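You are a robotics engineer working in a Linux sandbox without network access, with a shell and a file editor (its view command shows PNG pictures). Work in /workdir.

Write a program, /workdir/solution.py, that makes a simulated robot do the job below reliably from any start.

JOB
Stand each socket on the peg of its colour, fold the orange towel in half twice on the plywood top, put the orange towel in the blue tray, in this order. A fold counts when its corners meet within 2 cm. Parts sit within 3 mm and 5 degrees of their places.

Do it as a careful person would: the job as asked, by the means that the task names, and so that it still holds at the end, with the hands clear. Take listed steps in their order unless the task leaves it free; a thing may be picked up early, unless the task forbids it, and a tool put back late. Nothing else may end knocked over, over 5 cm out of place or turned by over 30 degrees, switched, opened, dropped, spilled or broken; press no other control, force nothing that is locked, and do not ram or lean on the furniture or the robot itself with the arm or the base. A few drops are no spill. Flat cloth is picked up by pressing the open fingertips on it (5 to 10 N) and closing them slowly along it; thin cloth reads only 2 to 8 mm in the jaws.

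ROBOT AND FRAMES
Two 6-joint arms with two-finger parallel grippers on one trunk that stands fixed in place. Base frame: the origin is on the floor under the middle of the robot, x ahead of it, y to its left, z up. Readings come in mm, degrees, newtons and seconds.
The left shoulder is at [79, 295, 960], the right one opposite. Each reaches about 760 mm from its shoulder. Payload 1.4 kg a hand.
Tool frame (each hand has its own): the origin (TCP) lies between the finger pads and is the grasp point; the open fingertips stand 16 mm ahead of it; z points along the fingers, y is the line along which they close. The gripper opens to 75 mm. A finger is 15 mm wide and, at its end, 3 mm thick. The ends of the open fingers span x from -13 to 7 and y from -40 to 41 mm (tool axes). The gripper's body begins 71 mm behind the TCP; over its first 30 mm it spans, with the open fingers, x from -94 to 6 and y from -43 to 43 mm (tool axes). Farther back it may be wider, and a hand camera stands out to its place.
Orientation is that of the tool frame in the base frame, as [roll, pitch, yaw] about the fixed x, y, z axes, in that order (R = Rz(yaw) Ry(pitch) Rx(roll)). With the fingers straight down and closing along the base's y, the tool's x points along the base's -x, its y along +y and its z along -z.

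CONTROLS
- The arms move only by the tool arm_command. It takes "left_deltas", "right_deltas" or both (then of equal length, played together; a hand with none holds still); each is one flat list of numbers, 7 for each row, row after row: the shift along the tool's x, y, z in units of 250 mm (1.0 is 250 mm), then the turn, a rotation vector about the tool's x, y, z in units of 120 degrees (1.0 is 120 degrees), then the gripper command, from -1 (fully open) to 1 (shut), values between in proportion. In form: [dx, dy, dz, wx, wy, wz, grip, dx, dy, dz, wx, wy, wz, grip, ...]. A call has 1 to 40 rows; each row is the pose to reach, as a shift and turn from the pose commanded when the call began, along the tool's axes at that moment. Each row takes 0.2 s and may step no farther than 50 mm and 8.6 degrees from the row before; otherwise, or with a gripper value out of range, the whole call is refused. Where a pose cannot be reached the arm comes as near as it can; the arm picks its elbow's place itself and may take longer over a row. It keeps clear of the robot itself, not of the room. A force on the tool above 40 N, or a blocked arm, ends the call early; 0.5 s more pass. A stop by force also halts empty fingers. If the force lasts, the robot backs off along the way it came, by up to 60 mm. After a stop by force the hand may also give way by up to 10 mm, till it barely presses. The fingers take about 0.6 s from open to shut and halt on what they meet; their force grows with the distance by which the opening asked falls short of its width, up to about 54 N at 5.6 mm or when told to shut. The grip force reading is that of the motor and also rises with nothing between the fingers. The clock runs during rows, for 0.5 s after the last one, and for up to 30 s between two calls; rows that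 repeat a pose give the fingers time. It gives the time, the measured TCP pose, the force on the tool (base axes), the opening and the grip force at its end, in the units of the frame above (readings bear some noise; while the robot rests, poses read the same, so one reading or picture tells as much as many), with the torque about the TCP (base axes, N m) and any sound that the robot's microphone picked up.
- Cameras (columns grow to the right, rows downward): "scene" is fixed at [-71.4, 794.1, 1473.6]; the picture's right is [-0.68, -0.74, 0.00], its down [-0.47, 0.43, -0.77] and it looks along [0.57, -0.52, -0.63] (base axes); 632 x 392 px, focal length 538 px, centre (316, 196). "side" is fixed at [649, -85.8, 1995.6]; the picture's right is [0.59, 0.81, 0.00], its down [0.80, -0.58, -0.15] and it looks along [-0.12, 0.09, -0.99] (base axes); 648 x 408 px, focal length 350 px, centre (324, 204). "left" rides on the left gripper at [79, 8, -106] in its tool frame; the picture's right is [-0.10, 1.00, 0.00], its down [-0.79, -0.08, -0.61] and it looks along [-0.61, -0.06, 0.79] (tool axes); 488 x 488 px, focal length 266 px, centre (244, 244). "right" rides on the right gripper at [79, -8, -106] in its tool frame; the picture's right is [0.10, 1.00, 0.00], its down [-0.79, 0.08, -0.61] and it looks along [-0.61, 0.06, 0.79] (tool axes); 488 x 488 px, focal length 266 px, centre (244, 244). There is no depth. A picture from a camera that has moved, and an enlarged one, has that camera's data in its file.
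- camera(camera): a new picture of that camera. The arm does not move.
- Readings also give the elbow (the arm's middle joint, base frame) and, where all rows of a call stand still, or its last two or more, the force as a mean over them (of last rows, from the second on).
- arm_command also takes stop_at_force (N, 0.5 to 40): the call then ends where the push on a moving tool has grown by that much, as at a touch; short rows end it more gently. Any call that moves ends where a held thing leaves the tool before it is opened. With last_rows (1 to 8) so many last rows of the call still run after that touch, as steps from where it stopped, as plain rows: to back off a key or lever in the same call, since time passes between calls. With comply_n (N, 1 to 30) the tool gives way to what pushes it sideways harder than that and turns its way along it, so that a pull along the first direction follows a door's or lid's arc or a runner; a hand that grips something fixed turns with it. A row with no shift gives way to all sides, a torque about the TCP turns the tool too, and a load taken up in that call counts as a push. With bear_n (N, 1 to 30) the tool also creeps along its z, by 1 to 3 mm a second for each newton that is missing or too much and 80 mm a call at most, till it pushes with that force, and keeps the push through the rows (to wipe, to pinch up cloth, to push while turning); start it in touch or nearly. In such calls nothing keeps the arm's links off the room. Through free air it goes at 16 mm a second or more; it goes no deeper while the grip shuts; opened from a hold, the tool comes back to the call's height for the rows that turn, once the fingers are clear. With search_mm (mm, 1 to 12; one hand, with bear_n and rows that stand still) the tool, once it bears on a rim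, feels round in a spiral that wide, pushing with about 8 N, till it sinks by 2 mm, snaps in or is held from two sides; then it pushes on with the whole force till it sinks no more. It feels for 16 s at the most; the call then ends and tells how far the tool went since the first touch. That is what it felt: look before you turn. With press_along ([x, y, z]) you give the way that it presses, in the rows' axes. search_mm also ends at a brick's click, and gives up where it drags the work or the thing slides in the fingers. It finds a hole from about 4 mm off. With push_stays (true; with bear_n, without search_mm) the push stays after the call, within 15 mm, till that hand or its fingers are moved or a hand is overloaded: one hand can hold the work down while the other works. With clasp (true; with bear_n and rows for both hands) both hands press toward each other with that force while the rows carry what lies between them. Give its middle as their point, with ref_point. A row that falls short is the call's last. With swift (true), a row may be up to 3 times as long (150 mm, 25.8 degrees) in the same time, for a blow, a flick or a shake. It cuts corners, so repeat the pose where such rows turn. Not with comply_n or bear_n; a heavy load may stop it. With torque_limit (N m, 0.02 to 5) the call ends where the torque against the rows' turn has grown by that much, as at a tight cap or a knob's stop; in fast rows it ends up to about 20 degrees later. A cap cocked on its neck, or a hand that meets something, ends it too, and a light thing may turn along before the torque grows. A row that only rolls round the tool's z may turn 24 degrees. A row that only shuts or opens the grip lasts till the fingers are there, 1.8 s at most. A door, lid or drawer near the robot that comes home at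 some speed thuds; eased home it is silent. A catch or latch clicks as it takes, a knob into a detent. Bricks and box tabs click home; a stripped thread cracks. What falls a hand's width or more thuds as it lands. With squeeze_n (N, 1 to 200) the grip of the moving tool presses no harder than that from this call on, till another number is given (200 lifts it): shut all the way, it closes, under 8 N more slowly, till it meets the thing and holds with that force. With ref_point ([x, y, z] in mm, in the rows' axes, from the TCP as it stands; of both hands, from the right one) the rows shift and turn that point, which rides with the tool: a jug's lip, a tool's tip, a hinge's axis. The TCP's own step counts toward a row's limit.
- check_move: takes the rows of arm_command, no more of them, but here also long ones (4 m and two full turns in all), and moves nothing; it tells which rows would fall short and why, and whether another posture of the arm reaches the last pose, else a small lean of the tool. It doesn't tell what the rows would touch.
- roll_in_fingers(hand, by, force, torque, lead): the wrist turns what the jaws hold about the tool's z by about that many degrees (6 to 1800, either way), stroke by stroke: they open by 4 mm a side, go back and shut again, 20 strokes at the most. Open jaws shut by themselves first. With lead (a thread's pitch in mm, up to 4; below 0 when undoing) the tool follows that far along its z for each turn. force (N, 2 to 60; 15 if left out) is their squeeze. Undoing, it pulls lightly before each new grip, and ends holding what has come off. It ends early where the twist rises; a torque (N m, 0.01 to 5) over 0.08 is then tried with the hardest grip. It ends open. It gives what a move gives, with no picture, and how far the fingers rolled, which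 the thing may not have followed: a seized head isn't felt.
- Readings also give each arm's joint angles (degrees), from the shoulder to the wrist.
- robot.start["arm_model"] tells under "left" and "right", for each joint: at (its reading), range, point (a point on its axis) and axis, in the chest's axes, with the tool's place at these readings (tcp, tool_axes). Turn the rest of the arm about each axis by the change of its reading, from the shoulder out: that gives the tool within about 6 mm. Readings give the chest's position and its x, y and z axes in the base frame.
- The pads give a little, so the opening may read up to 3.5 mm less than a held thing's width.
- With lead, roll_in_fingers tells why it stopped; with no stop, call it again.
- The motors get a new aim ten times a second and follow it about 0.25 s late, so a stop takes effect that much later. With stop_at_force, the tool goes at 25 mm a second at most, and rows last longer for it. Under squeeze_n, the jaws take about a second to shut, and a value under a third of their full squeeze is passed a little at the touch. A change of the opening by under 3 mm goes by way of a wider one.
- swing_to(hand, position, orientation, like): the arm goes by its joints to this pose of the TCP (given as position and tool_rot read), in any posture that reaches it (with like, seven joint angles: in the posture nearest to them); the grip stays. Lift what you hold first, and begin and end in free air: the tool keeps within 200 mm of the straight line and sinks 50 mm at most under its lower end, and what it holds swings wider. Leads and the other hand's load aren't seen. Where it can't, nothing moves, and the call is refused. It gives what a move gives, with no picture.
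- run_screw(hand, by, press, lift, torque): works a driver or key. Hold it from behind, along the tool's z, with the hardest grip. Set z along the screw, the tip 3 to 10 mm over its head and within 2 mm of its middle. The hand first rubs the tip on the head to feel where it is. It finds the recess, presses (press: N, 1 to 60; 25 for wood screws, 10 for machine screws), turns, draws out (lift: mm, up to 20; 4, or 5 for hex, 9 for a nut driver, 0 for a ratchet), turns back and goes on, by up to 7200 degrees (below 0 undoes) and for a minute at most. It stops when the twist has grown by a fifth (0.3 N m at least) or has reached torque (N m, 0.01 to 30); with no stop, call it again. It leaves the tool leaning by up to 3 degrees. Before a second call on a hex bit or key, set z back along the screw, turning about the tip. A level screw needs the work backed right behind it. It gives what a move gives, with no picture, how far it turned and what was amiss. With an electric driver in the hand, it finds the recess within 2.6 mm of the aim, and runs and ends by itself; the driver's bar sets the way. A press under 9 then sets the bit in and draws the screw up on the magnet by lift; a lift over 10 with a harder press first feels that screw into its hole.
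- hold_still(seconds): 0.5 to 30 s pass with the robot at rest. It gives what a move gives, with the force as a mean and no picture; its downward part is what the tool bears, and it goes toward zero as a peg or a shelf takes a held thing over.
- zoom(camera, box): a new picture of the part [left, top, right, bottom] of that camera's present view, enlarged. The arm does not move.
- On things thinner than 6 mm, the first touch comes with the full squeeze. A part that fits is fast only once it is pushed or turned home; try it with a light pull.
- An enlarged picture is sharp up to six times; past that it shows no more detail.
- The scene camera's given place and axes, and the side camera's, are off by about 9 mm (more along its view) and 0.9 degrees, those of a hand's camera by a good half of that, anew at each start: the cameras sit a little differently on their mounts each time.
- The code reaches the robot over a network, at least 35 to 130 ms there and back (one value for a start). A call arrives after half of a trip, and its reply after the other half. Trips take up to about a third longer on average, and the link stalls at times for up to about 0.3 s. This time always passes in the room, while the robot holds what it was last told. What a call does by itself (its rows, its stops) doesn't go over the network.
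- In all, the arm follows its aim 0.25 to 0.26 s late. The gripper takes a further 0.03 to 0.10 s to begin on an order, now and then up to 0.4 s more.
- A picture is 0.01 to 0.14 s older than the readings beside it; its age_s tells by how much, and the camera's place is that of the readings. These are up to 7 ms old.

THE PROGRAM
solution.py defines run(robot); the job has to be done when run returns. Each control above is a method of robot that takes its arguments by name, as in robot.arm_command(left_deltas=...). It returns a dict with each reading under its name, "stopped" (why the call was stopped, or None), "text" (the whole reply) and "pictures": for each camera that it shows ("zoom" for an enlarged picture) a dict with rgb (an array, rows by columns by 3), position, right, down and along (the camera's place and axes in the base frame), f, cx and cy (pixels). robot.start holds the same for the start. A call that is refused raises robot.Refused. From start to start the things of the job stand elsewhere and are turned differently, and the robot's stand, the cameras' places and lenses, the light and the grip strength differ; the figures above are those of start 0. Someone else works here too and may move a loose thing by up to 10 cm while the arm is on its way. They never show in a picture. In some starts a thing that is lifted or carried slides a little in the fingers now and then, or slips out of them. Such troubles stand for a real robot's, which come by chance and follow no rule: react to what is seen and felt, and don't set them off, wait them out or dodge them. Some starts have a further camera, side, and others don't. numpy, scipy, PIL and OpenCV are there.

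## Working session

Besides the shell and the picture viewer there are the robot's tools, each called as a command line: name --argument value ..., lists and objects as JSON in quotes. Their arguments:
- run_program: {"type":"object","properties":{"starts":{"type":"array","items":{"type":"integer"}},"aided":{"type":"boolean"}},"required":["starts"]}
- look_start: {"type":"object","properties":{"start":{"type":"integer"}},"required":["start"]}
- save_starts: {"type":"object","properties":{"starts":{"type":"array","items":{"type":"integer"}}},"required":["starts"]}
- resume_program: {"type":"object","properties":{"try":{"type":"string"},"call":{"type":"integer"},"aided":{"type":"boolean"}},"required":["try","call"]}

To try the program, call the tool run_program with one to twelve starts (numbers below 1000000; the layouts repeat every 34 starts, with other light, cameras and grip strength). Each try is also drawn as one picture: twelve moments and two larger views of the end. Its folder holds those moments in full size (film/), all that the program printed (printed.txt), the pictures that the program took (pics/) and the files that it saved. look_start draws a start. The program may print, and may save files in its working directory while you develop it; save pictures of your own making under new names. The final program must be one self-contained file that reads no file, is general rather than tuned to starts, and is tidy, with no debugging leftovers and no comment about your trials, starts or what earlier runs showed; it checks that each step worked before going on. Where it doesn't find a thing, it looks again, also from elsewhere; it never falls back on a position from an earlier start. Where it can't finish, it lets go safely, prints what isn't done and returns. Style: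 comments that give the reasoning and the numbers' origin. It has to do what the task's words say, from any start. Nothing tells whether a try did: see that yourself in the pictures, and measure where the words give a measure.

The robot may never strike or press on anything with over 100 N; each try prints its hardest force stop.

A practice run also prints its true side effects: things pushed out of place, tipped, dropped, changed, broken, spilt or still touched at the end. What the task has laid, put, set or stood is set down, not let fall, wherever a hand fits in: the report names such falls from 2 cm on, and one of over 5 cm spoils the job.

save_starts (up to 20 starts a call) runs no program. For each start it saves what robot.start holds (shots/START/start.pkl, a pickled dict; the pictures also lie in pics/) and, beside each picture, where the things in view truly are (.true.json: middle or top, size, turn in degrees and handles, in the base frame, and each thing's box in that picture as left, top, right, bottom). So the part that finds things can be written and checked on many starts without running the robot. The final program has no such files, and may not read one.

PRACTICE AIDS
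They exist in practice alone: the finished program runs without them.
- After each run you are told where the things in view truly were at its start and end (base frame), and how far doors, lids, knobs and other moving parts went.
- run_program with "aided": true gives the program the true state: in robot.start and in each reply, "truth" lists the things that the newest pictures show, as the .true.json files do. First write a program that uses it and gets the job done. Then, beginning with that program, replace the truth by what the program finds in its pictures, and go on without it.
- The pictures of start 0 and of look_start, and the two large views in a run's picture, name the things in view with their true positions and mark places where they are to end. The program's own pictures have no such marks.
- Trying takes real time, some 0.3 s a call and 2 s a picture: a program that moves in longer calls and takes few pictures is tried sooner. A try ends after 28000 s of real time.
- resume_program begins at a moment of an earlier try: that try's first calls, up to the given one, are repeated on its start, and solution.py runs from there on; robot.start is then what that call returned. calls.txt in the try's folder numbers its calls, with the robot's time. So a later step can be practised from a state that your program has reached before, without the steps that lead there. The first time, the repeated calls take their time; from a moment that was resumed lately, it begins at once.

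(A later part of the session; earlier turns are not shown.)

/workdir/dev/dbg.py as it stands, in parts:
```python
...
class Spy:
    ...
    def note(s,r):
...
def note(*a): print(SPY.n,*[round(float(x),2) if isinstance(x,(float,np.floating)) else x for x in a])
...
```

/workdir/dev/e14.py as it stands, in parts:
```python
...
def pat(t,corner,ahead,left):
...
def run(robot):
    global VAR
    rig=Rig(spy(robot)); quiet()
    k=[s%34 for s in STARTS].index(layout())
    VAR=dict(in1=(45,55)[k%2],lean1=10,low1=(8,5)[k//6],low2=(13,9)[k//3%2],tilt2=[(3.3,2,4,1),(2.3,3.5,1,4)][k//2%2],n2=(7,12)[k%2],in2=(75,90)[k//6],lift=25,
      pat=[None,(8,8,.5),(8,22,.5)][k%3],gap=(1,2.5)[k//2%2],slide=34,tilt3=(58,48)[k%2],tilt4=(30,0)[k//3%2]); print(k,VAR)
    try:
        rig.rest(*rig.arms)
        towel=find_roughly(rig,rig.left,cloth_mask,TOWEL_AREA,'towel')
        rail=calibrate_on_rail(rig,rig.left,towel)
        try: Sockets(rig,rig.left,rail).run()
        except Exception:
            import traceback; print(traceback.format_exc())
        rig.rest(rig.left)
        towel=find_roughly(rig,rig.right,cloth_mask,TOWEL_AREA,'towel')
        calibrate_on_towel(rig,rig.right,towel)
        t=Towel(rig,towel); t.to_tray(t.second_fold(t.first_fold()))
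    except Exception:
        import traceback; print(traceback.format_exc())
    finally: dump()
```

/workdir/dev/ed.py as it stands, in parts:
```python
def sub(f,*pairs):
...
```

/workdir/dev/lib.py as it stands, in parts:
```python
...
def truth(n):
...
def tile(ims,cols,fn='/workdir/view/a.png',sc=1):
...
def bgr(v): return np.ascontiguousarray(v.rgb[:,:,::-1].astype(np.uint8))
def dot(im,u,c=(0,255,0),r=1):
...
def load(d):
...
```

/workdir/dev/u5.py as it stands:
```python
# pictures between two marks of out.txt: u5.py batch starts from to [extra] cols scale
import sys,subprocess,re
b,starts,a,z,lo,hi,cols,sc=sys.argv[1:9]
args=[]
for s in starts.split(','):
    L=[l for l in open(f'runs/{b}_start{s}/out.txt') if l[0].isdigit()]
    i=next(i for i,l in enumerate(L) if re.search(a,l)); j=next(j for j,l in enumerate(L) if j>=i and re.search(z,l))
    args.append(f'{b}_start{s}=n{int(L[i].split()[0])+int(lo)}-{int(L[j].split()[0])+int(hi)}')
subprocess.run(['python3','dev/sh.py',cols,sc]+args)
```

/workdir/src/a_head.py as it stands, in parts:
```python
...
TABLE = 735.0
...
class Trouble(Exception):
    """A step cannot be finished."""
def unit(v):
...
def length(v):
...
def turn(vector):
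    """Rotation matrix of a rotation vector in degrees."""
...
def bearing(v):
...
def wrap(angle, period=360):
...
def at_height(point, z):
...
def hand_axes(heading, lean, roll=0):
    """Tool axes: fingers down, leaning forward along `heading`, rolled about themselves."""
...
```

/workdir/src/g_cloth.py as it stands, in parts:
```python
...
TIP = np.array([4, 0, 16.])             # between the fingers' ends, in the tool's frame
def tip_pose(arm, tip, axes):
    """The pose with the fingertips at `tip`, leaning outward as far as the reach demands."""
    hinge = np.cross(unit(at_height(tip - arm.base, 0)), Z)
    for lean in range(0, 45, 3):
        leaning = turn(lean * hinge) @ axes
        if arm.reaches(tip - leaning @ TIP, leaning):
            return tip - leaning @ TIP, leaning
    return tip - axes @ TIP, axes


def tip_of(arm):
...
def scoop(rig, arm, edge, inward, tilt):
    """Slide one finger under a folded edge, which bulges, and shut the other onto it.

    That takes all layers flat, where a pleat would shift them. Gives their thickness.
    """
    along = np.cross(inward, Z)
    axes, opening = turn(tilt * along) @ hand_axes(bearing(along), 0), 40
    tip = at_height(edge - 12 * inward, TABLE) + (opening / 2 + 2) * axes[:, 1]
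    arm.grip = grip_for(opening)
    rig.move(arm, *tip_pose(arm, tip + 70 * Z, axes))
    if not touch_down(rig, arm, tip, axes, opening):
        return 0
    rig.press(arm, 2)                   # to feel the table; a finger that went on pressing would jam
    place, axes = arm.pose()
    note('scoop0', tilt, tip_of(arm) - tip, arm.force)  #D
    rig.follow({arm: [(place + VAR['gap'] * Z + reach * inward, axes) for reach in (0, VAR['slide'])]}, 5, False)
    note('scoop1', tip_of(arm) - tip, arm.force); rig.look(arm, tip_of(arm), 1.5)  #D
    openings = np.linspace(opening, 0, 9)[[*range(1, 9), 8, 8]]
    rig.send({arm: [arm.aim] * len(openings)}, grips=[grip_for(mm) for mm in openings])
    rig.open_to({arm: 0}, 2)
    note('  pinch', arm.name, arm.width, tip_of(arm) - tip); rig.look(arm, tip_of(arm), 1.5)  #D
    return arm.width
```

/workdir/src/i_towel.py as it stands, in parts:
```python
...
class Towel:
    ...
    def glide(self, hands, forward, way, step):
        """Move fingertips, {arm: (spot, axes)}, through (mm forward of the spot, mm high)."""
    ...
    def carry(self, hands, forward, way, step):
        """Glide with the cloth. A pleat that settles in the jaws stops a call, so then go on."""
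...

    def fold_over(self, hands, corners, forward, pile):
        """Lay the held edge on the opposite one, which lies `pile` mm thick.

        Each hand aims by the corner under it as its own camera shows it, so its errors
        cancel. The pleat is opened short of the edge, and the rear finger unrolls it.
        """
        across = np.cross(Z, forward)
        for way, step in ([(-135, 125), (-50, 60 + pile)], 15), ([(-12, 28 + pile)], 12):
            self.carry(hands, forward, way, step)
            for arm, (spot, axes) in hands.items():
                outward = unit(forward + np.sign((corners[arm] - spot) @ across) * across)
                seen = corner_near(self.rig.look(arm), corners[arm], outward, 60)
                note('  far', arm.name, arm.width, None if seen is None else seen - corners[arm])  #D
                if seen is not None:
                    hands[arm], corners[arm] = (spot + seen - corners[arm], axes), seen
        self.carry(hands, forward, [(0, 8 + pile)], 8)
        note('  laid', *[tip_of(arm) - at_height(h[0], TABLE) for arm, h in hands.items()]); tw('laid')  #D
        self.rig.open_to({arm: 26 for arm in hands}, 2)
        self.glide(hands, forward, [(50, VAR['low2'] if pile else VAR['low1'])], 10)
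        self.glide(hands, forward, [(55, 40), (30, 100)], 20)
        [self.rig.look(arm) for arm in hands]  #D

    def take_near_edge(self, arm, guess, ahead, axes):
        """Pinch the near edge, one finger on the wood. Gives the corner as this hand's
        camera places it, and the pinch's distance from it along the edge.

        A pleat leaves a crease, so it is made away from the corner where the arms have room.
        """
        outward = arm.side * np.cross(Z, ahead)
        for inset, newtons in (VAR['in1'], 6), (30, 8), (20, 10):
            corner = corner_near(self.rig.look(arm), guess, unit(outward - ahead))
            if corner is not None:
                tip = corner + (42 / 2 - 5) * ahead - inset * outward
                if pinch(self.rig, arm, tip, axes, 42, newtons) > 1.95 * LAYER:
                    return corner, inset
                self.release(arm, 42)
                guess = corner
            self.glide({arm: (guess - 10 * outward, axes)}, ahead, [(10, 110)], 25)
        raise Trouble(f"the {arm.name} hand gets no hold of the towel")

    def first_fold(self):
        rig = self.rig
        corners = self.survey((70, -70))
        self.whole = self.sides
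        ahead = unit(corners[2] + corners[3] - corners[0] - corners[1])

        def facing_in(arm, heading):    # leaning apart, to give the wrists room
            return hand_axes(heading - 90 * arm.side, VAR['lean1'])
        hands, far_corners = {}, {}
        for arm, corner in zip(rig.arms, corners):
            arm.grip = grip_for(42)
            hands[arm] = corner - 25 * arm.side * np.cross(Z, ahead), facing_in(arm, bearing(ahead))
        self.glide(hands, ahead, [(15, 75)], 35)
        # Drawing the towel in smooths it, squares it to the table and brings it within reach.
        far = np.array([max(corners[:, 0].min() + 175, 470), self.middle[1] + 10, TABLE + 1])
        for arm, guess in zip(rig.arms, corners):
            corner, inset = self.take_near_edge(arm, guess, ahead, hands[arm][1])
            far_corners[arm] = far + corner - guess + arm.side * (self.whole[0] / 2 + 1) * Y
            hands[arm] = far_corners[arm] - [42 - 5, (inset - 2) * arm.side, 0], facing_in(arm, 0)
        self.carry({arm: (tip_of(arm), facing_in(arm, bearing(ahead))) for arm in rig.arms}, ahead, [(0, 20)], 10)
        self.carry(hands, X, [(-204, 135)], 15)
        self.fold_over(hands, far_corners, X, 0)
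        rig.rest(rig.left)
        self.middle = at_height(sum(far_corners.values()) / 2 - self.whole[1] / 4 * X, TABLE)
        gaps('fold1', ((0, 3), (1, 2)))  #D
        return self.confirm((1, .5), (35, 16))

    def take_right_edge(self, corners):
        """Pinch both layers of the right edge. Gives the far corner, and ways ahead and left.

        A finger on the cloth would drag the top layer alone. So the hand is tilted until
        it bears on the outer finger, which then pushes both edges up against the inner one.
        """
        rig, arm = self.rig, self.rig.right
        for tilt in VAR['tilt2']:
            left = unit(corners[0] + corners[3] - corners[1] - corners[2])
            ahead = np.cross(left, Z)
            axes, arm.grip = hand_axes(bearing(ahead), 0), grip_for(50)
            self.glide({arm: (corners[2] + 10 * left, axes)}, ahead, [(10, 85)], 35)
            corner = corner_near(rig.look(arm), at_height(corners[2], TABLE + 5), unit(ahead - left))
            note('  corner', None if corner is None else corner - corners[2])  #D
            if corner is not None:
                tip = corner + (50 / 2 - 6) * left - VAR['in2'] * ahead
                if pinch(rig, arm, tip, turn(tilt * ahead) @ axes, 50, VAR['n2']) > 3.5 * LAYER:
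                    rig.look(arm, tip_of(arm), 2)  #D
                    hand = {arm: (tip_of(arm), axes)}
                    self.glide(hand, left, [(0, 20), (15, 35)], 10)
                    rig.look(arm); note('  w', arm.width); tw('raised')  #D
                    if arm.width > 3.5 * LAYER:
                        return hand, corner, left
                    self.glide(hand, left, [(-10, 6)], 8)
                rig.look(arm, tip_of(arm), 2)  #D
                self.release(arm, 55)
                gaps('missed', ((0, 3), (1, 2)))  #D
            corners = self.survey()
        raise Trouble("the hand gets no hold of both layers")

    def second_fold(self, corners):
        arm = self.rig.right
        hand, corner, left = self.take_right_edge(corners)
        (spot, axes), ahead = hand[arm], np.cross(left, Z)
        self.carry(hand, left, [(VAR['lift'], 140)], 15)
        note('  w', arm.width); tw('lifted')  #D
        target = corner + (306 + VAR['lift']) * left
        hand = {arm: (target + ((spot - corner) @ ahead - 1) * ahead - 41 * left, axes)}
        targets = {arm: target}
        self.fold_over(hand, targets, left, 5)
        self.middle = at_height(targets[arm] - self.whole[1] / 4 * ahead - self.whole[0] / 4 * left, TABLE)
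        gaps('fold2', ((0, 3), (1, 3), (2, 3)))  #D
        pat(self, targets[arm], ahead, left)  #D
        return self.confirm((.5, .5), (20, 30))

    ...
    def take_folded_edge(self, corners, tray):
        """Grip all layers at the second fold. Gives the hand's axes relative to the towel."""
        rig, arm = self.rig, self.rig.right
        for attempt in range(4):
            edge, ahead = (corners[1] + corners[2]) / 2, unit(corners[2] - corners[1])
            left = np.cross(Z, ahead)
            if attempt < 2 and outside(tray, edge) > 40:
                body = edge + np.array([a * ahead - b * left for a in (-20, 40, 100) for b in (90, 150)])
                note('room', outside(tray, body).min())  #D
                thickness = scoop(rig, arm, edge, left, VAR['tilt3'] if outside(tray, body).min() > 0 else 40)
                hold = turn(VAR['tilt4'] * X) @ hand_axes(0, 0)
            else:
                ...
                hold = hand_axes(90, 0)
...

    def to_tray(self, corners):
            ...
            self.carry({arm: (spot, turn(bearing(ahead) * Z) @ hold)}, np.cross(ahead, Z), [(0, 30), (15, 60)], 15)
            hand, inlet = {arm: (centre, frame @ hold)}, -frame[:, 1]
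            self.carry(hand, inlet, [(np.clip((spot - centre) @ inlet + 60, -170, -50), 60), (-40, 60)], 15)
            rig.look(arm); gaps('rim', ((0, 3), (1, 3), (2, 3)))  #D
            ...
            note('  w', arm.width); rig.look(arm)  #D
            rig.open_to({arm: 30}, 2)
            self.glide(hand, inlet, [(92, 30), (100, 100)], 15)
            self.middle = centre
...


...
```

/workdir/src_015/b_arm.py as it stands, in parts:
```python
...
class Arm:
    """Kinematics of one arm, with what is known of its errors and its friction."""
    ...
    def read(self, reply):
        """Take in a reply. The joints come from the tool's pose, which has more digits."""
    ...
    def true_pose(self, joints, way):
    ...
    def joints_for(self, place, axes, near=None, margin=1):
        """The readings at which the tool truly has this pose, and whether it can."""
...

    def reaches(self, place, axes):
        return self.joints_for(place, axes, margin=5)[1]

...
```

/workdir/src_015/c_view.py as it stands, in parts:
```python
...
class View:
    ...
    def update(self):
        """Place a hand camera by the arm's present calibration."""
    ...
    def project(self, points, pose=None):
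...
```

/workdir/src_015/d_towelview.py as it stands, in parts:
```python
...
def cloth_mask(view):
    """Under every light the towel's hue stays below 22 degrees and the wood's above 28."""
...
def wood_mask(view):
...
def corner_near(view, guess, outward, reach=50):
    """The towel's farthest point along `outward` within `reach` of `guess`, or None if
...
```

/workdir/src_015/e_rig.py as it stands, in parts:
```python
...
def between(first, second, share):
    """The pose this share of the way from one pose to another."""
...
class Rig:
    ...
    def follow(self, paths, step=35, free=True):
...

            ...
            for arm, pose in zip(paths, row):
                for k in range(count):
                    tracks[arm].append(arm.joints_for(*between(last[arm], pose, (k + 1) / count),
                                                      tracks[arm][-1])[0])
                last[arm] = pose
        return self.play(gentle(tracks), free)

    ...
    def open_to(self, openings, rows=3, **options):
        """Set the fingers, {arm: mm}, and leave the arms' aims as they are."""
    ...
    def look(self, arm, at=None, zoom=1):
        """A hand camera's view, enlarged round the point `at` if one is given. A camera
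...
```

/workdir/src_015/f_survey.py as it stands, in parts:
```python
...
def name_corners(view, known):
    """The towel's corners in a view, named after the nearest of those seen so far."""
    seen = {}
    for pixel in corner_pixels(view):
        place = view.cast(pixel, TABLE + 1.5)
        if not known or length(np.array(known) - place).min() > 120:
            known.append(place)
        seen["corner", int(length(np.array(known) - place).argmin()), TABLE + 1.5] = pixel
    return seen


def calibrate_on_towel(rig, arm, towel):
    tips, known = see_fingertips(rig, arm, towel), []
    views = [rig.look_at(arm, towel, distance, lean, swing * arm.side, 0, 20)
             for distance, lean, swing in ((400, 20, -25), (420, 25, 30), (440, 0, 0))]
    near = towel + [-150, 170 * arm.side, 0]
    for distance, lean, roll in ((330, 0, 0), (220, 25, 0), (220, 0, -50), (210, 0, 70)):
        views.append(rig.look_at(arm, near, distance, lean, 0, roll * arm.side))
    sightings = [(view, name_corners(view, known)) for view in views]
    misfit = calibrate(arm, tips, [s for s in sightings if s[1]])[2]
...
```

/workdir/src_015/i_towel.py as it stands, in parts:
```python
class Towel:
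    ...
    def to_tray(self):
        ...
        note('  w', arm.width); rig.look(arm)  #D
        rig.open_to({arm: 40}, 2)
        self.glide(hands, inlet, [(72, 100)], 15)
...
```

View /workdir/view/a.png

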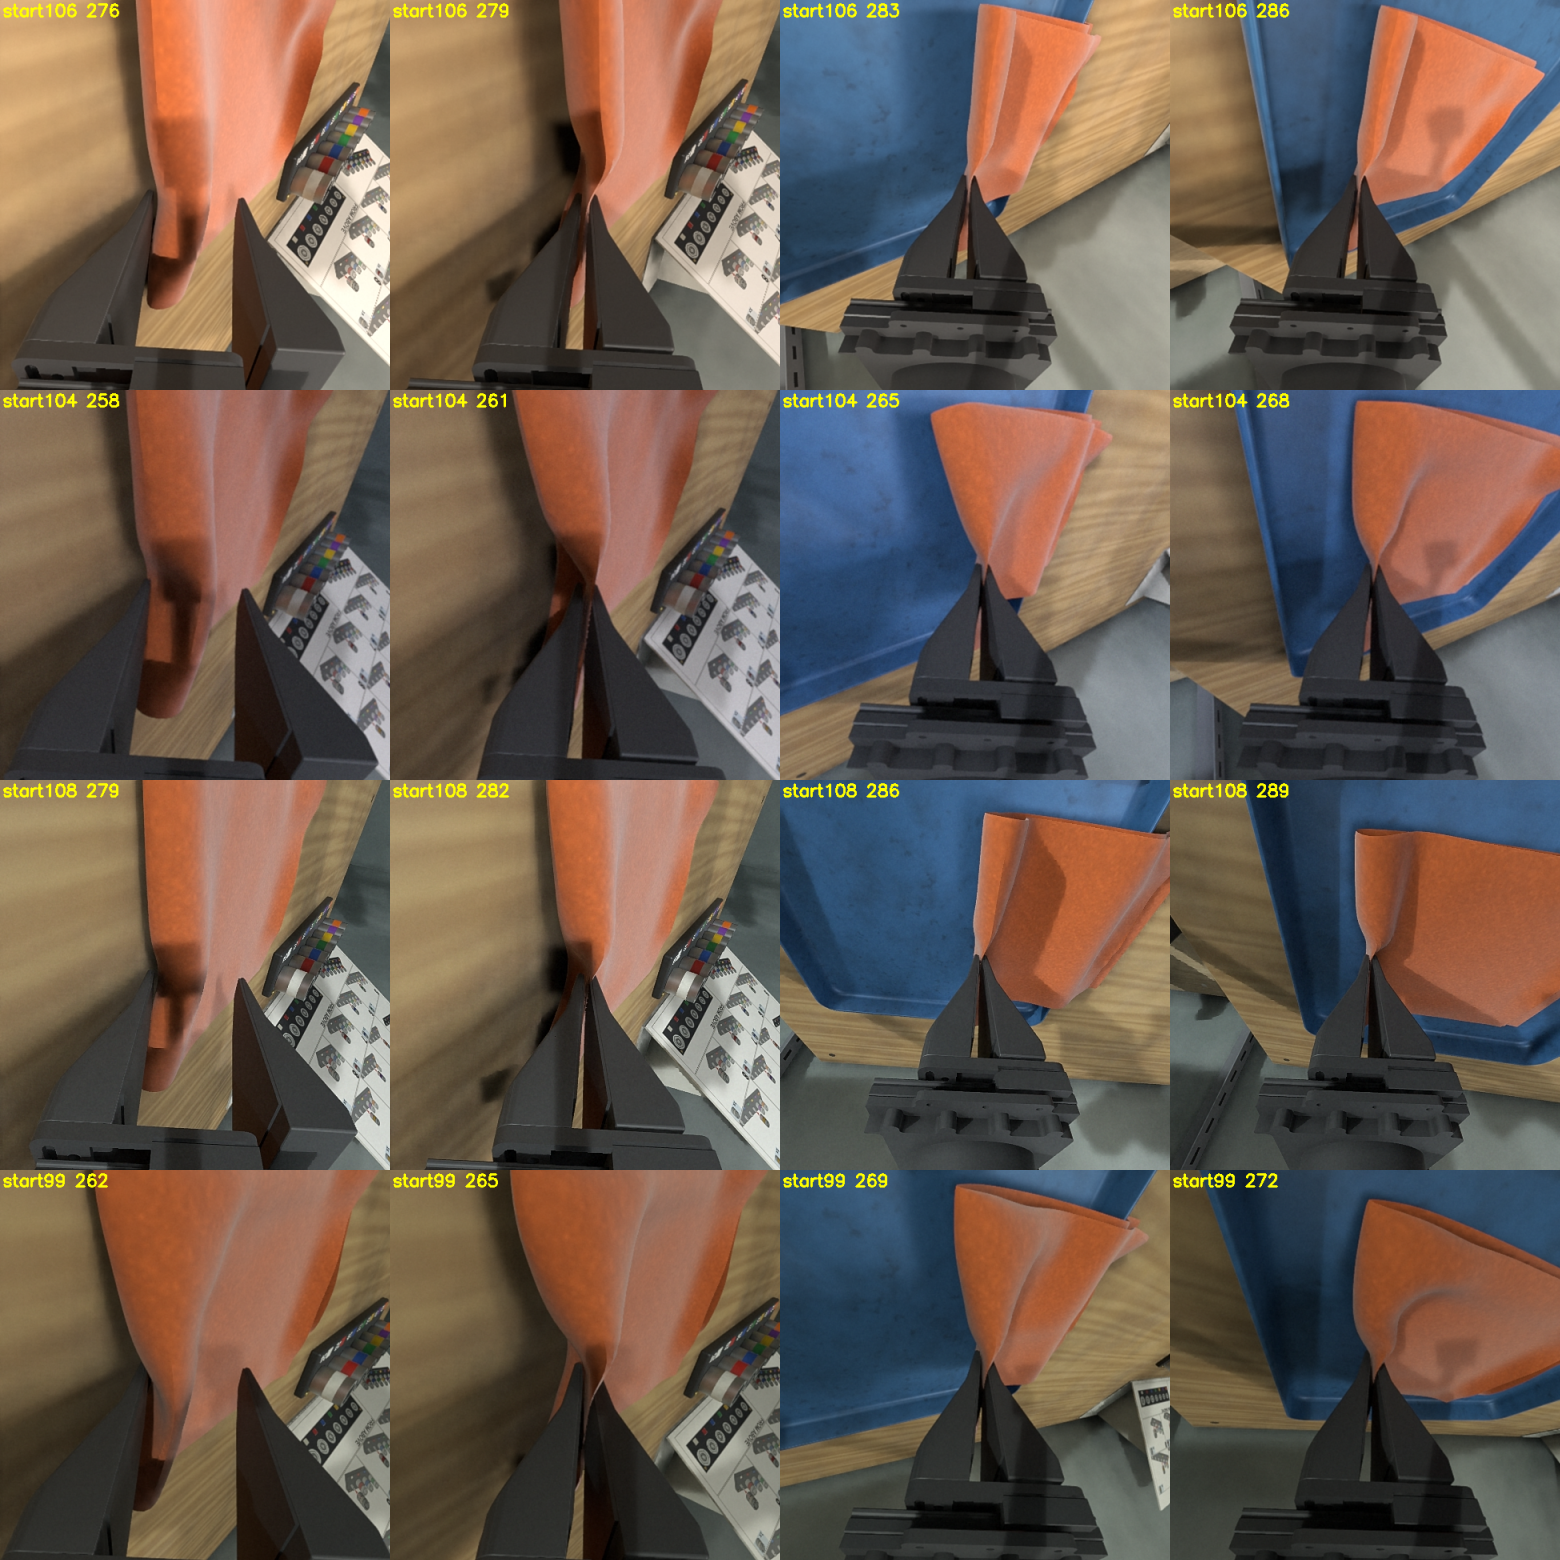

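```bash
cd /workdir && python3 dev/u5.py 016 102,106,105,98 raised 'GAP fold2' -4 2 6 0.62
```

```text
(no output)
```

View /workdir/view/a.png

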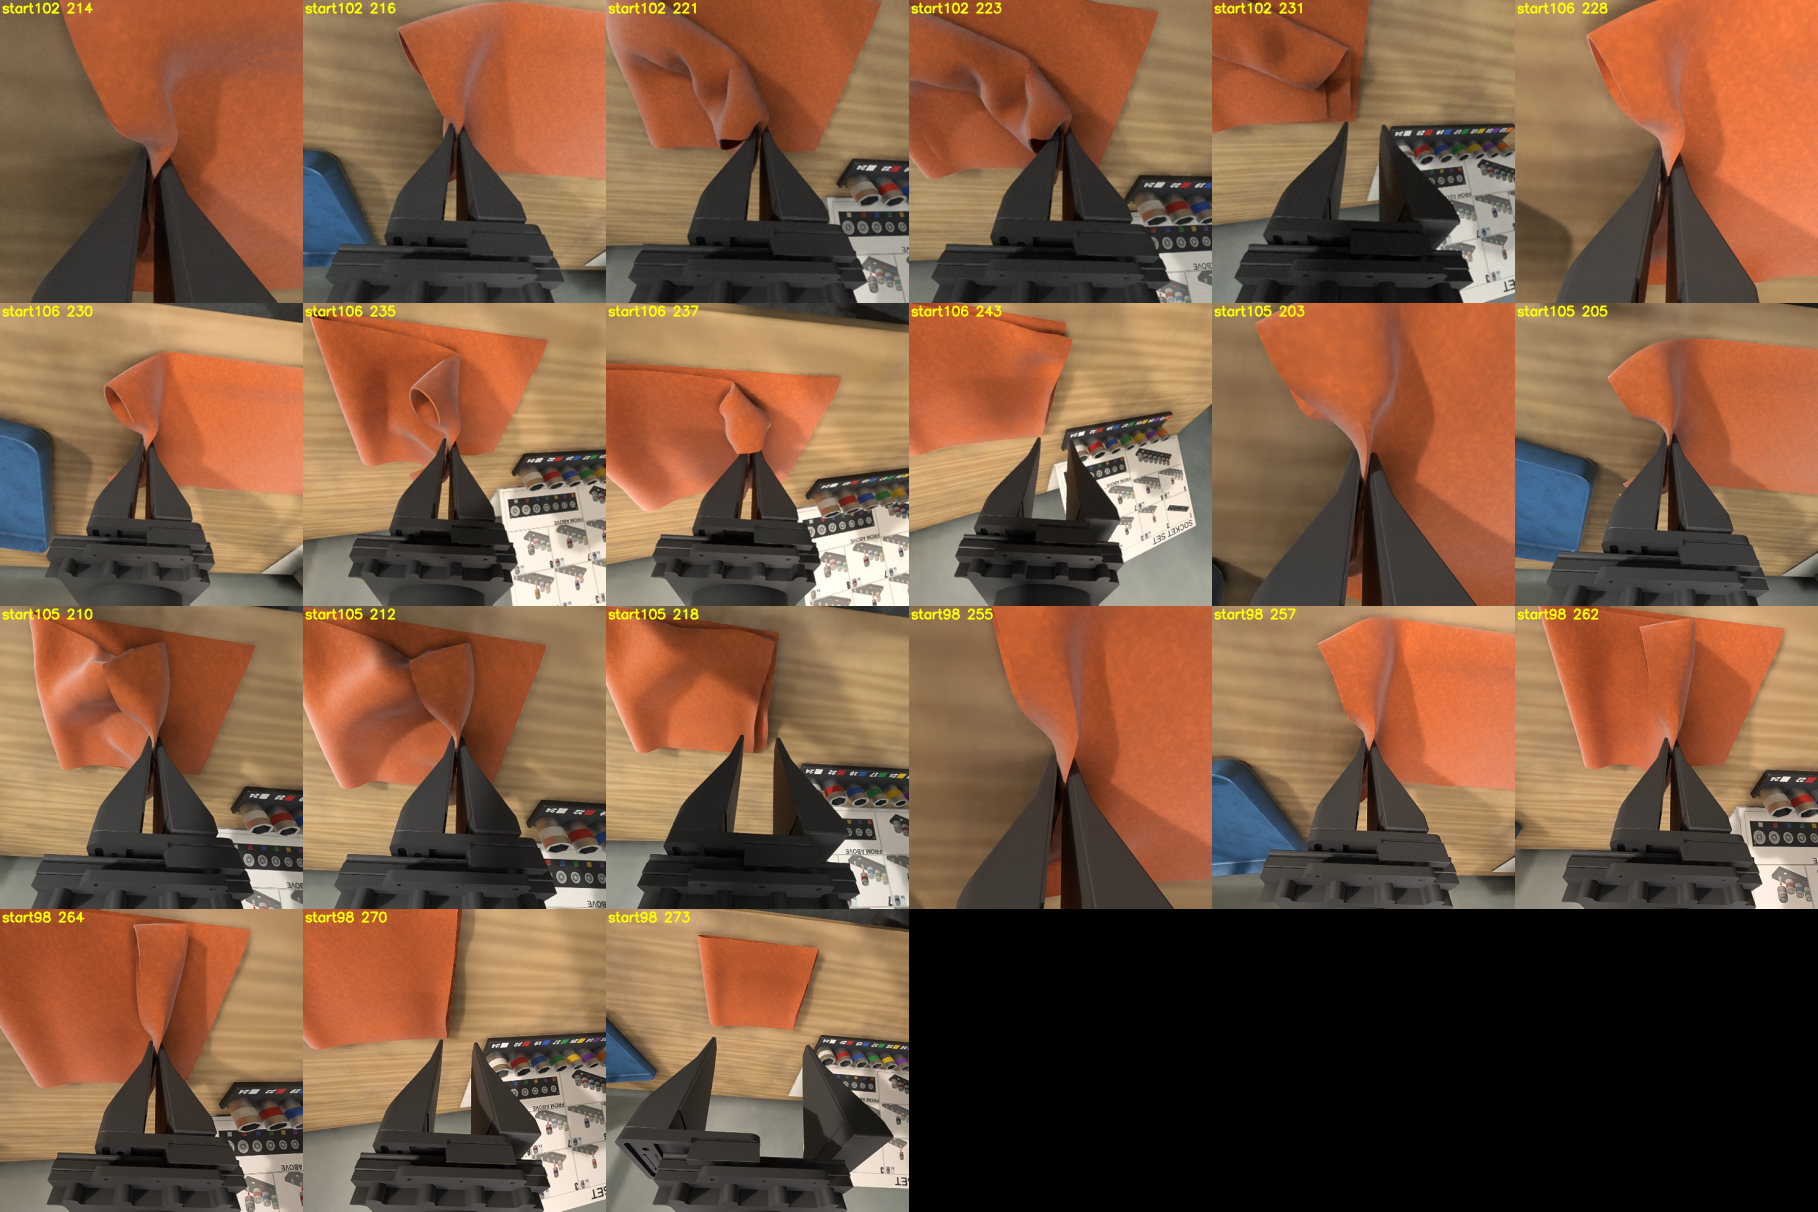

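```bash
cd /workdir && python3 - <<'E'
import pickle,numpy as np
np.set_printoptions(precision=1,suppress=True,linewidth=200)
C=pickle.load(open('runs/016_start98/calls.pkl','rb'))
for n,k,kw,r in C:
    if 294<=n<=314 and k=='arm_command':
        print(n,r['right_position'],r['right_joint angles'],len(kw['right_deltas'])//7)
s,L=pickle.load(open('runs/016_start98/log.pkl','rb'))
last=None
for l in L:
    t=l['truth'].get('blue tray'); p=t.get('top') or t['centre']
    if last is None or abs(p[0]-last[0])>2: print(l['n'],p,t['yaw'])
    last=p
E
```

```text
294 [480.4, -95.0, 761.4] [8.3, 61.1, 0.0, 81.8, 22.7, 35.2, 14.1] 2
297 [483.9, -104.9, 810.7] [13.8, 51.5, 0.0, 74.3, 43.7, 62.0, 15.5] 9
298 [565.5, -362.0, 804.1] [-13.7, 76.9, 0.0, 22.9, 76.4, 61.8, -29.4] 40
299 [520.3, -395.2, 785.1] [-17.3, 76.0, 0.0, 29.6, 80.2, 66.0, -32.5] 25
304 [544.8, -431.8, 782.0] [-20.2, 82.6, 0.0, 15.4, 81.0, 66.3, -35.3] 40
305 [539.7, -457.9, 789.1] [-22.7, 78.9, 0.0, 20.9, 78.3, 67.4, -37.3] 40
306 [510.9, -472.7, 740.1] [-25.3, 88.3, 0.0, 14.0, 82.8, 67.8, -39.8] 38
312 [504.4, -466.1, 755.5] [-25.2, 86.8, 0.0, 13.9, 86.2, 67.3, -38.5] 2
313 [494.2, -472.4, 775.3] [-25.8, 76.9, 0.0, 29.4, 80.8, 68.9, -39.6] 40
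314 [514.8, -488.4, 754.3] [-26.1, 86.5, 0.0, 13.5, 82.5, 69.6, -40.8] 40
2 [672.0, -467.0, 739.0] -77.0
311 [691.0, -468.0, 750.0] -78.0
364 [709.0, -469.0, 750.0] -81.0
408 [714.0, -469.0, 750.0] -82.0
```

```bash
cd /workdir && cat > dev/t8.py <<'E'
import glob,sys,re,numpy as np
for d in sorted(glob.glob(f'runs/{sys.argv[1]}*')):
    L=open(d+'/out.txt').read().split('\n'); arr=lambda l:[np.array(g.split(),float) for g in re.findall(r'\[([^\]]*)\]',l)]
    T=[(i,arr(l)[0]) for i,l in enumerate(L) if re.match(r'\d+ towel',l)]
    o=f"{d[14:]} whole {T[0][1][0]:.0f} {T[0][1][2]:.0f}"
    for i,l in enumerate(L):
        if 'GAP fold2' in l or 'GAP end' in l:
            s=next((t for j,t in T if j>i),None) if 'fold2' in l else [t for j,t in T if j<i][-1]
            if s is None: continue
            g=arr(l); o+=f" | {l.split()[2]} y {g[0][1]:.0f} {g[1][1]:.0f} {g[2][1]:.0f} x {g[1][0]:.0f} {g[2][0]:.0f} pred {185+abs(g[2][1])/2+max(0,g[1][1],g[0][1]):.0f} sides {s}"
    print(o)
E
python3 dev/t8.py 016; grep lifted runs/016*/out.txt | cut -c14-130; cat > dev/w2.py <<'E'
exec(open('/workdir/dev/lib.py').read())
for n in range(34):
    st=pickle.load(open(f'/workdir/shots/{n}/start.pkl','rb')); arm=Arm(st,'right'); t=truth(n)['blue tray']; c=at_height(t.get('top') or t['centre'],TABLE); F=turn(wrap(t['yaw'],90)*Z)
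    o=[]
    for a,h in((-170,60),(-40,60),(76,18),(100,100)):
        tip=c-a*F[:,1]+h*Z; p,R=tip_pose(arm,tip,F@hand_axes(0,0)); o.append(int(np.degrees(np.arccos(-R[2,2]))) if arm.reaches(p,R) else 'X')
    if max(99 if x=='X' else x for x in o)>20: print(n,c[:2],wrap(t['yaw'],90),o)
E
python3 dev/w2.py
```

```text
100 whole 369 366 | fold2 y 1 7 1 x -7 -7 pred 192 sides [188. 168. 186. 162.] | end y 3 6 2 x -5 -6 pred 192 sides [188. 168. 186. 162.]
101 whole 368 370 | fold2 y -3 3 -11 x -6 -6 pred 194 sides [186. 172. 186. 160.] | end y -3 0 -17 x -4 -2 pred 194 sides [186. 166. 188. 158.]
102 whole 368 362 | fold2 y 1 -8 -41 x -9 -9 pred 206 sides [188. 170. 194. 160.] | end y 2 -16 -49 x -7 -9 pred 212 sides [190. 168. 204. 154.]
103 whole 368 368 | fold2 y -2 5 -1 x -5 -11 pred 190 sides [186. 172. 187. 160.] | end y 1 1 -4 x -5 -10 pred 188 sides [186. 169. 178. 156.]
104 whole 370 374 | fold2 y -2 7 -7 x -2 0 pred 196 sides [188. 180. 193. 160.] | end y -1 0 -21 x -2 2 pred 196 sides [183. 160. 194. 154.]
105 whole 366 366 | fold2 y 0 10 -10 x -10 -3 pred 200 sides [184. 168. 195. 148.] | end y 0 5 -25 x -6 -2 pred 202 sides [187. 161. 191. 156.]
106 whole 369 368 | fold2 y 0 6 1 x 2 1 pred 192 sides [183. 171. 194. 168.] | end y 2 4 0 x 3 1 pred 189 sides [183. 159. 189. 157.]
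107 whole 367 367 | fold2 y 1 -2 -7 x -8 -8 pred 190 sides [188. 166. 188. 158.] | end y 2 -15 -19 x -2 -1 pred 196 sides [197. 164. 193. 155.]
108 whole 367 367 | fold2 y -1 0 -7 x -1 0 pred 188 sides [188. 168. 184. 158.] | end y 1 -15 -19 x 0 0 pred 196 sides [190. 170. 190. 156.]
109 whole 366 364 | fold2 y -3 0 -17 x -6 1 pred 194 sides [189. 171. 190. 158.] | end y -4 -1 -22 x -3 -2 pred 196 sides [186. 167. 189. 155.]
98 whole 367 364 | fold2 y 0 3 -3 x -4 -4 pred 190 sides [186. 168. 184. 162.] | end y 1 2 1 x -4 -4 pred 188 sides [187. 155. 180. 164.] | end y 2 6 5 x -6 -6 pred 194 sides [182. 143. 186. 161.] | end y 7 12 13 x -6 -6 pred 204 sides [187. 142. 178. 159.]
99 whole 366 364 | fold2 y -3 5 -13 x -10 -3 pred 196 sides [186. 168. 184. 158.] | end y -8 -5 -24 x -2 6 pred 197 sides [188. 166. 188. 156.]
t100/out.txt:252 lifted [[452, 114, 739], [440, -194, 886], [436, -195, 872], [453, 113, 736]] 895.0
t101/out.txt:222 lifted [[507, 154, 737], [488, -140, 890], [491, -138, 885], [505, 157, 736]] 898.0
t102/out.txt:219 lifted [[504, 117, 738], [489, -186, 902], [457, -213, 838], [501, 117, 736]] 902.0
t103/out.txt:222 lifted [[554, 163, 737], [536, -144, 891], [530, -141, 883], [552, 166, 736]] 895.0
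t104/out.txt:227 lifted [[534, 153, 739], [521, -155, 885], [515, -153, 863], [533, 155, 736]] 892.0
t105/out.txt:208 lifted [[448, 104, 738], [422, -201, 878], [422, -204, 872], [447, 104, 736]] 896.0
t106/out.txt:233 lifted [[555, 171, 738], [528, -152, 872], [519, -153, 861], [554, 172, 736]] 894.0
t107/out.txt:225 lifted [[503, 112, 738], [469, -212, 871], [468, -213, 863], [502, 111, 736]] 892.0
t108/out.txt:236 lifted [[557, 62, 739], [526, -260, 878], [521, -262, 863], [556, 62, 736]] 891.0
t109/out.txt:207 lifted [[516, 0, 737], [476, -308, 884], [483, -310, 873], [514, 3, 736]] 898.0
t98/out.txt:260 lifted [[558, 61, 738], [526, -227, 909], [531, -246, 875], [555, 62, 736]] 909.0
t99/out.txt:223 lifted [[507, 5, 737], [485, -291, 890], [490, -291, 879], [505, 8, 736]] 895.0
0 [ 621. -439.] 3.0 [20, 23, 29, 32]
5 [ 564. -414.] 15.0 [0, 5, 17, 23]
8 [ 635. -409.] -12.0 [32, 26, 26, 29]
12 [ 628. -422.] -19.0 [35, 26, 23, 26]
17 [ 595. -376.] -9.0 [23, 17, 14, 20]
18 [ 587. -355.] 20.0 [3, 8, 20, 26]
26 [ 597. -482.] -10.0 [20, 20, 23, 29]
27 [ 556. -473.] 17.0 [0, 5, 20, 26]
28 [ 536. -493.] 7.0 [0, 5, 17, 23]
30 [ 672. -467.] 13.0 [23, 32, 'X', 'X']
32 [ 577. -395.] 11.0 [5, 8, 17, 23]
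```

```bash
cd /workdir && head -1 runs/014_start71/out.txt; python3 dev/t7.py 014 open2,in2,tilt2,drift2,out2 fold2 2>&1 | cut -c1-150; python3 dev/t7.py 013 open2,in2,tilt2,out2 fold2 2>&1 | cut -c1-150; cat > dev/w3.py <<'E'
exec(open('/workdir/dev/lib.py').read())
ims=[]
for s,n in((99,227),(102,223),(104,233),(105,212),(107,229),(108,240)):
    st,arms,V=load(f'016_start{s}'); v=[v for v in V if v.n==n][0]
    im=bgr(v); im[~wood_mask(v)&~cloth_mask(v)]=[255,0,0]; dot(im,v.project(np.array(v.l['truth']['orange towel']['own_corners'][3])),r=3); ims.append(im)
tile(ims,6,sc=.6)
E
python3 dev/w3.py
```

```text
2 {'open1': 40, 'pin1': 0, 'brush': 50, 'low': 12, 'open2': 38, 'out2': 8, 'tilt2': 0.5, 'n2': 7, 'in2': 75, 'open3': 44, 'tilt3': 0, 'more3': 0, 'high': 60}
43 [38, 75, 0.5, None, 8] w 0.0 1.6 0.6 0.0 0.0 8.7 1.6 | fold2 -313,-46,0 -76,-230,0 -150,-27,2 (316/316)
69 [38, 75, 0.5, None, 8] w 0.0 0.0 0.0 1.7 2.4 0.0 | fold2 -295,83,0 -230,-232,0 -205,-8,22 (326/326)
71 [38, 75, 0.5, None, 8] w 2.3 2.3 2.7 3.4 | fold2 1,0,1 -11,18,1 -7,5,20 (21/23)
72 [38, 75, 0.5, None, 8] w 0.0 1.9 0.0 1.9 1.5 2.2 | fold2 -43,-6,21 -16,-251,25 -146,-72,27 (251/252)
75 [46, 75, 0.5, None, 8] w 0.0 1.6 0.0 0.0 1.6 2.2 4.8 | fold2 7,2,2 25,-200,24 48,-7,0 (202/203)
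76 [46, 75, 0.5, None, 8] w 2.2 2.5 4.8 3.0 | fold2 -4,1,8 -5,6,12 -5,-1,23 (7/23)
78 [46, 75, 0.5, None, 8] w 1.7 0.0 1.7 5.1 0.0 | fold2 -315,-43,0 -126,-281,0 -210,-42,8 (317/317)
82 [46, 75, 0.5, None, 8] w 1.4 0.0 0.0 0.0 4.6 0.0 | fold2 -318,-26,0 -160,-250,0 -11,-5,3 (319/319)
83 [54, 75, 0.5, None, 8] w 2.3 2.3 4.4 9.4 | fold2 3,-3,1 -5,13,5 5,-9,14 (24/25)
84 [54, 75, 0.5, None, 8] w 1.6 0.0 1.6 2.2 3.1 | fold2 -11,-1,7 -3,-164,41 -8,-3,8 (164/169)
85 [54, 75, 0.5, None, 8] w 0.0 0.0 2.0 0.0 1.8 3.0 3.5 | fold2 15,-14,0 6,3,3 11,-18,16 (21/26)
86 [54, 75, 0.5, None, 8] w 2.7 2.3 5.3 4.2 | fold2 0,-4,8 -11,20,0 -9,6,13 (26/27)
34 [32, 70, 5, 5] w 2.2 2.4 2.6 8.0 | fold2 5,-5,1 1,12,8 3,-5,5 (17/18)
36 [40, 70, 5, 5] w 2.7 2.4 6.5 4.8 | fold2 -1,2,1 -4,14,0 -4,8,10 (14/14)
39 [50, 70, 5, 5] w 2.2 2.5 4.3 2.8 | fold2 3,0,2 -8,3,2 -6,-1,10 (11/12)
40 [32, 70, 5, 5] w 2.4 2.4 2.2 3.7 | fold2 6,-12,1 -8,32,3 -6,0,8 (46/46)
43 [40, 70, 5, 5] w 2.2 2.9 2.7 9.8 | fold2 3,1,2 -2,18,0 -2,13,5 (18/18)
45 [50, 70, 5, 5] w 2.5 2.5 4.3 2.9 | fold2 0,-1,2 -18,5,4 -16,0,17 (18/23)
46 [32, 50, 5, 5] w 2.7 2.3 8.0 6.8 | fold2 2,-3,2 1,20,17 -4,10,12 (23/27)
47 [40, 50, 5, 5] w 2.4 2.4 2.4 1.8 | fold2 49,-51,0 34,-44,16 74,-279,0 (288/288)
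53 [50, 50, 5, 5] w 2.4 2.4 4.3 10.0 | fold2 3,1,3 -3,6,9 -3,-1,12 (7/12)
59 [32, 50, 5, 5] w 2.2 2.2 2.6 10.0 | fold2 2,1,2 -1,23,10 -7,12,13 (23/25)
64 [40, 50, 5, 5] w 2.1 2.4 2.7 9.9 | fold2 6,-4,0 -1,17,2 3,5,11 (22/22)
65 [50, 50, 5, 5] w 2.4 2.4 3.2 9.6 | fold2 4,1,2 -3,3,5 -14,-28,21 (34/39)
```

View /workdir/view/a.png

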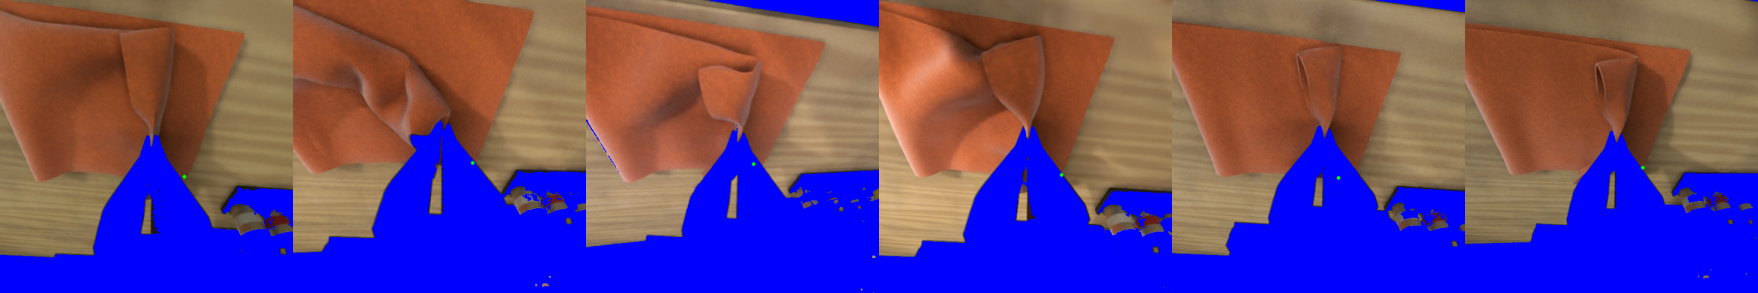

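```bash
cd /workdir && python3 - <<'E'
import sys; sys.path.insert(0,'dev')
from ed import sub
sub('b_arm.py','''    def reaches(self, place, axes):
        return self.joints_for(place, axes, margin=5)[1]''','''    def reaches(self, place, axes, margin=5):
        return self.joints_for(place, axes, margin=margin)[1]''')
sub('e_rig.py','''                for k in range(count):
                    tracks[arm].append(arm.joints_for(*between(last[arm], pose, (k + 1) / count),
                                                      tracks[arm][-1])[0])
                last[arm] = pose
''','''                for k in range(count):          # the joints bridge what is out of reach on the way
                    place, axes = between(last[arm], pose, (k + 1) / count)
                    joints = arm.joints_for(place, axes, tracks[arm][-1])[0]
                    near = length(arm.true_pose(joints, 0)[0] - place) < 20
                    tracks[arm].append(joints if near else tracks[arm][-1])
                if not near:
                    raise Trouble(f"the {arm.name} arm does not reach far enough")
                last[arm] = pose
''')
sub('g_cloth.py','''    for lean in range(0, 45, 3):
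        leaning = turn(lean * hinge) @ axes
        if arm.reaches(tip - leaning @ TIP, leaning):
            return tip - leaning @ TIP, leaning
    return tip - axes @ TIP, axes
''','''    for margin in 5, 3:
        for lean in range(0, 41, 3):    # any more would bring the camera down to the tray's rim
            leaning = turn(lean * hinge) @ axes
            if arm.reaches(tip - leaning @ TIP, leaning, margin):
                return tip - leaning @ TIP, leaning
    raise Trouble(f"the {arm.name} arm does not reach far enough")
''',"hand_axes(bearing(along), 0), 40","hand_axes(bearing(along), 0), 50")
sub('i_towel.py','''        for way, step in ([(-135, 125), (-50, 60 + pile)], 15), ([(-12, 28 + pile)], 12):
            self.carry(hands, forward, way, step)
            for arm, (spot, axes) in hands.items():
                outward = unit(forward + np.sign((corners[arm] - spot) @ across) * across)
                seen = corner_near(self.rig.look(arm), corners[arm], outward, 60)
                note('  far', arm.name, arm.width, None if seen is None else seen - corners[arm])  #D
                if seen is not None:
                    hands[arm], corners[arm] = (spot + seen - corners[arm], axes), seen
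        self.carry(hands, forward, [(0, 8 + pile)], 8)
''','''        seen = {}
        for way in [(-135, top), (-50, 60 + pile)], [(-75, 95)], [(-25, 45)]:
            self.carry(hands, forward, way, 15)
            for arm in set(hands) - set(seen):
                outward = unit(forward + np.sign((corners[arm] - hands[arm][0]) @ across) * across)
                corner = corner_near(self.rig.look(arm), corners[arm], outward, 60)
                note('  far', arm.name, arm.width, None if corner is None else corner - corners[arm])  #D
                if corner is not None:
                    seen[arm] = corner
            if len(seen) == len(hands):
                break
        else:
            raise Trouble("the towel's far corners cannot be made out")
        hands = {arm: (spot + seen[arm] - corners[arm], axes) for arm, (spot, axes) in hands.items()}
        corners.update(seen)
        self.carry(hands, forward, [(-12, 28 + pile), (0, 8 + pile)], 9)
''','def fold_over(self, hands, corners, forward, pile):','def fold_over(self, hands, corners, forward, pile, top):',
"self.fold_over(hands, far_corners, X, 0)","self.fold_over(hands, far_corners, X, 0, 125)",
"self.fold_over(hand, targets, left, 5)","self.fold_over(hand, targets, left, 5, VAR['lift'][2])",
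"(50, VAR['low2'] if pile else VAR['low1'])","(50, 8 + pile)","(VAR['in1'], 6), (30, 8)","(55, 6), (35, 8)",
"self.middle[1] + 10,","self.middle[1] + 5,","at_height(corners[2], TABLE + 5)","corners[2]",
"[(VAR['lift'], 140)]","[VAR['lift'][:2]]","(306 + VAR['lift'])","min(352, 440 + VAR['lift'][0] - VAR['lift'][1])","((spot - corner) @ ahead - 1) * ahead","((spot - corner) @ ahead + 1) * ahead",
"turn(VAR['tilt4'] * X) @ hand_axes(0, 0)","hand_axes(0, 0)",
'''            hand, inlet = {arm: (centre, frame @ hold)}, -frame[:, 1]
''','''            inlet = -frame[:, 1]
            away = at_height(centre + 76 * inlet - arm.base, 0)
            hand = {arm: (centre - np.clip(length(away) - 625, 0, 25) * unit(away), frame @ hold)}
''',
"self.glide(hand, inlet, [(92, 30), (100, 100)], 15)","self.glide({arm: (tip_of(arm), frame @ hold)}, -X, [(0, 40), (25, 100)], 15)","rig.open_to({arm: 30}, 2)","rig.open_to({arm: 40}, 2)",
"(50 / 2 - 6) * left","(VAR['open2'] / 2 - 6) * left","@ axes, 50, VAR['n2'])","@ axes, VAR['open2'], VAR['n2'])","- 41 * left","- (VAR['open2'] - 9) * left",
"        pat(self, targets[arm], ahead, left)  #D\n","")
s=open('dev/e14.py').read()
s="STARTS=[110,111,112,113,114,115,116,117,118,119,121,132]\n"+s[s.index('def run'):]
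a=s.index('    VAR=dict'); b=s.index('; print(k,VAR)')
s=s[:a]+"""    VAR=dict(tilt2=[(3.5,2.3,4,1),(4.3,3,2,1)][k%2],n2=(7,4.5)[k//2%2],in2=(82,92)[k//6],open2=50,lift=[(60,85,100),(50,110,115),(55,65,75)][k%3],
      gap=(-1,-3)[k//2%2],slide=32,tilt3=(60,64)[k%2])"""+s[b:]
open('dev/e15.py','w').write(s)
E
bash dev/mk.sh e15.py && python3 dev/mock.py 30 | grep -v "hover\|seat\|down\|held\|swinging" | cut -c1-150 | tail -22; grep room runs/016*/out.txt | awk '{printf "%s ",$3}'
```

```text
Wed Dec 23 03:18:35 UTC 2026
11 {'tilt2': (4.3, 3, 2, 1), 'n2': 4.5, 'in2': 92, 'open2': 50, 'lift': (55, 65, 75), 'gap': -3, 'slide': 32, 'tilt3': 64}
24 rail [7, 6, 7, 6, 6, 6, 6] [ 0. -0.  0.] [ 0. -0. -0.  0. -0. -0. -0.  0. -0.  0.  0.  0.  0.] 0.05
28 survey 1 [] {0: (0, 1.0), 1: (1, 1.0), 3: (1, 1.0), 4: (1, 0.9), 6: (1, 1.0), 2: (0, 0.7), 5: (1, 1.0)}
211 check {0, 1, 2, 3, 4, 5, 6}
232 cal [3, 3, 3, 3, 3, 2, 3] [ 0.  -0.  -0.   0.   0.   0.   0.   0.   0.   0.  -0.  -0.   0.2] 0.09
236 towel [367. 314. 367. 314.]
Traceback (most recent call last):
  File "/workdir/solution.py", line 1687, in run
    t=Towel(rig,towel); t.to_tray(t.second_fold(t.first_fold()))
                                                ~~~~~~~~~~~~^^
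  File "/workdir/solution.py", line 1484, in first_fold
    hands[arm] = corner - 25 * arm.side * np.cross(Z, ahead), facing_in(arm, bearing(ahead))
                                                              ~~~~~~~~~^^^^^^^^^^^^^^^^^^^^^
  File "/workdir/solution.py", line 1480, in facing_in
    return hand_axes(heading - 90 * arm.side, VAR['lean1'])
                                              ~~~^^^^^^^^^
KeyError: 'lean1'


sim 201.60000000000016 calls 94 pics 84 real 25.916868925094604
54.78 79.99 80.75 80.53 68.13 22.79 79.68 69.16 85.34 49.82 24.86 80.41 -40.71 -41.89 -45.48 40.36 
```

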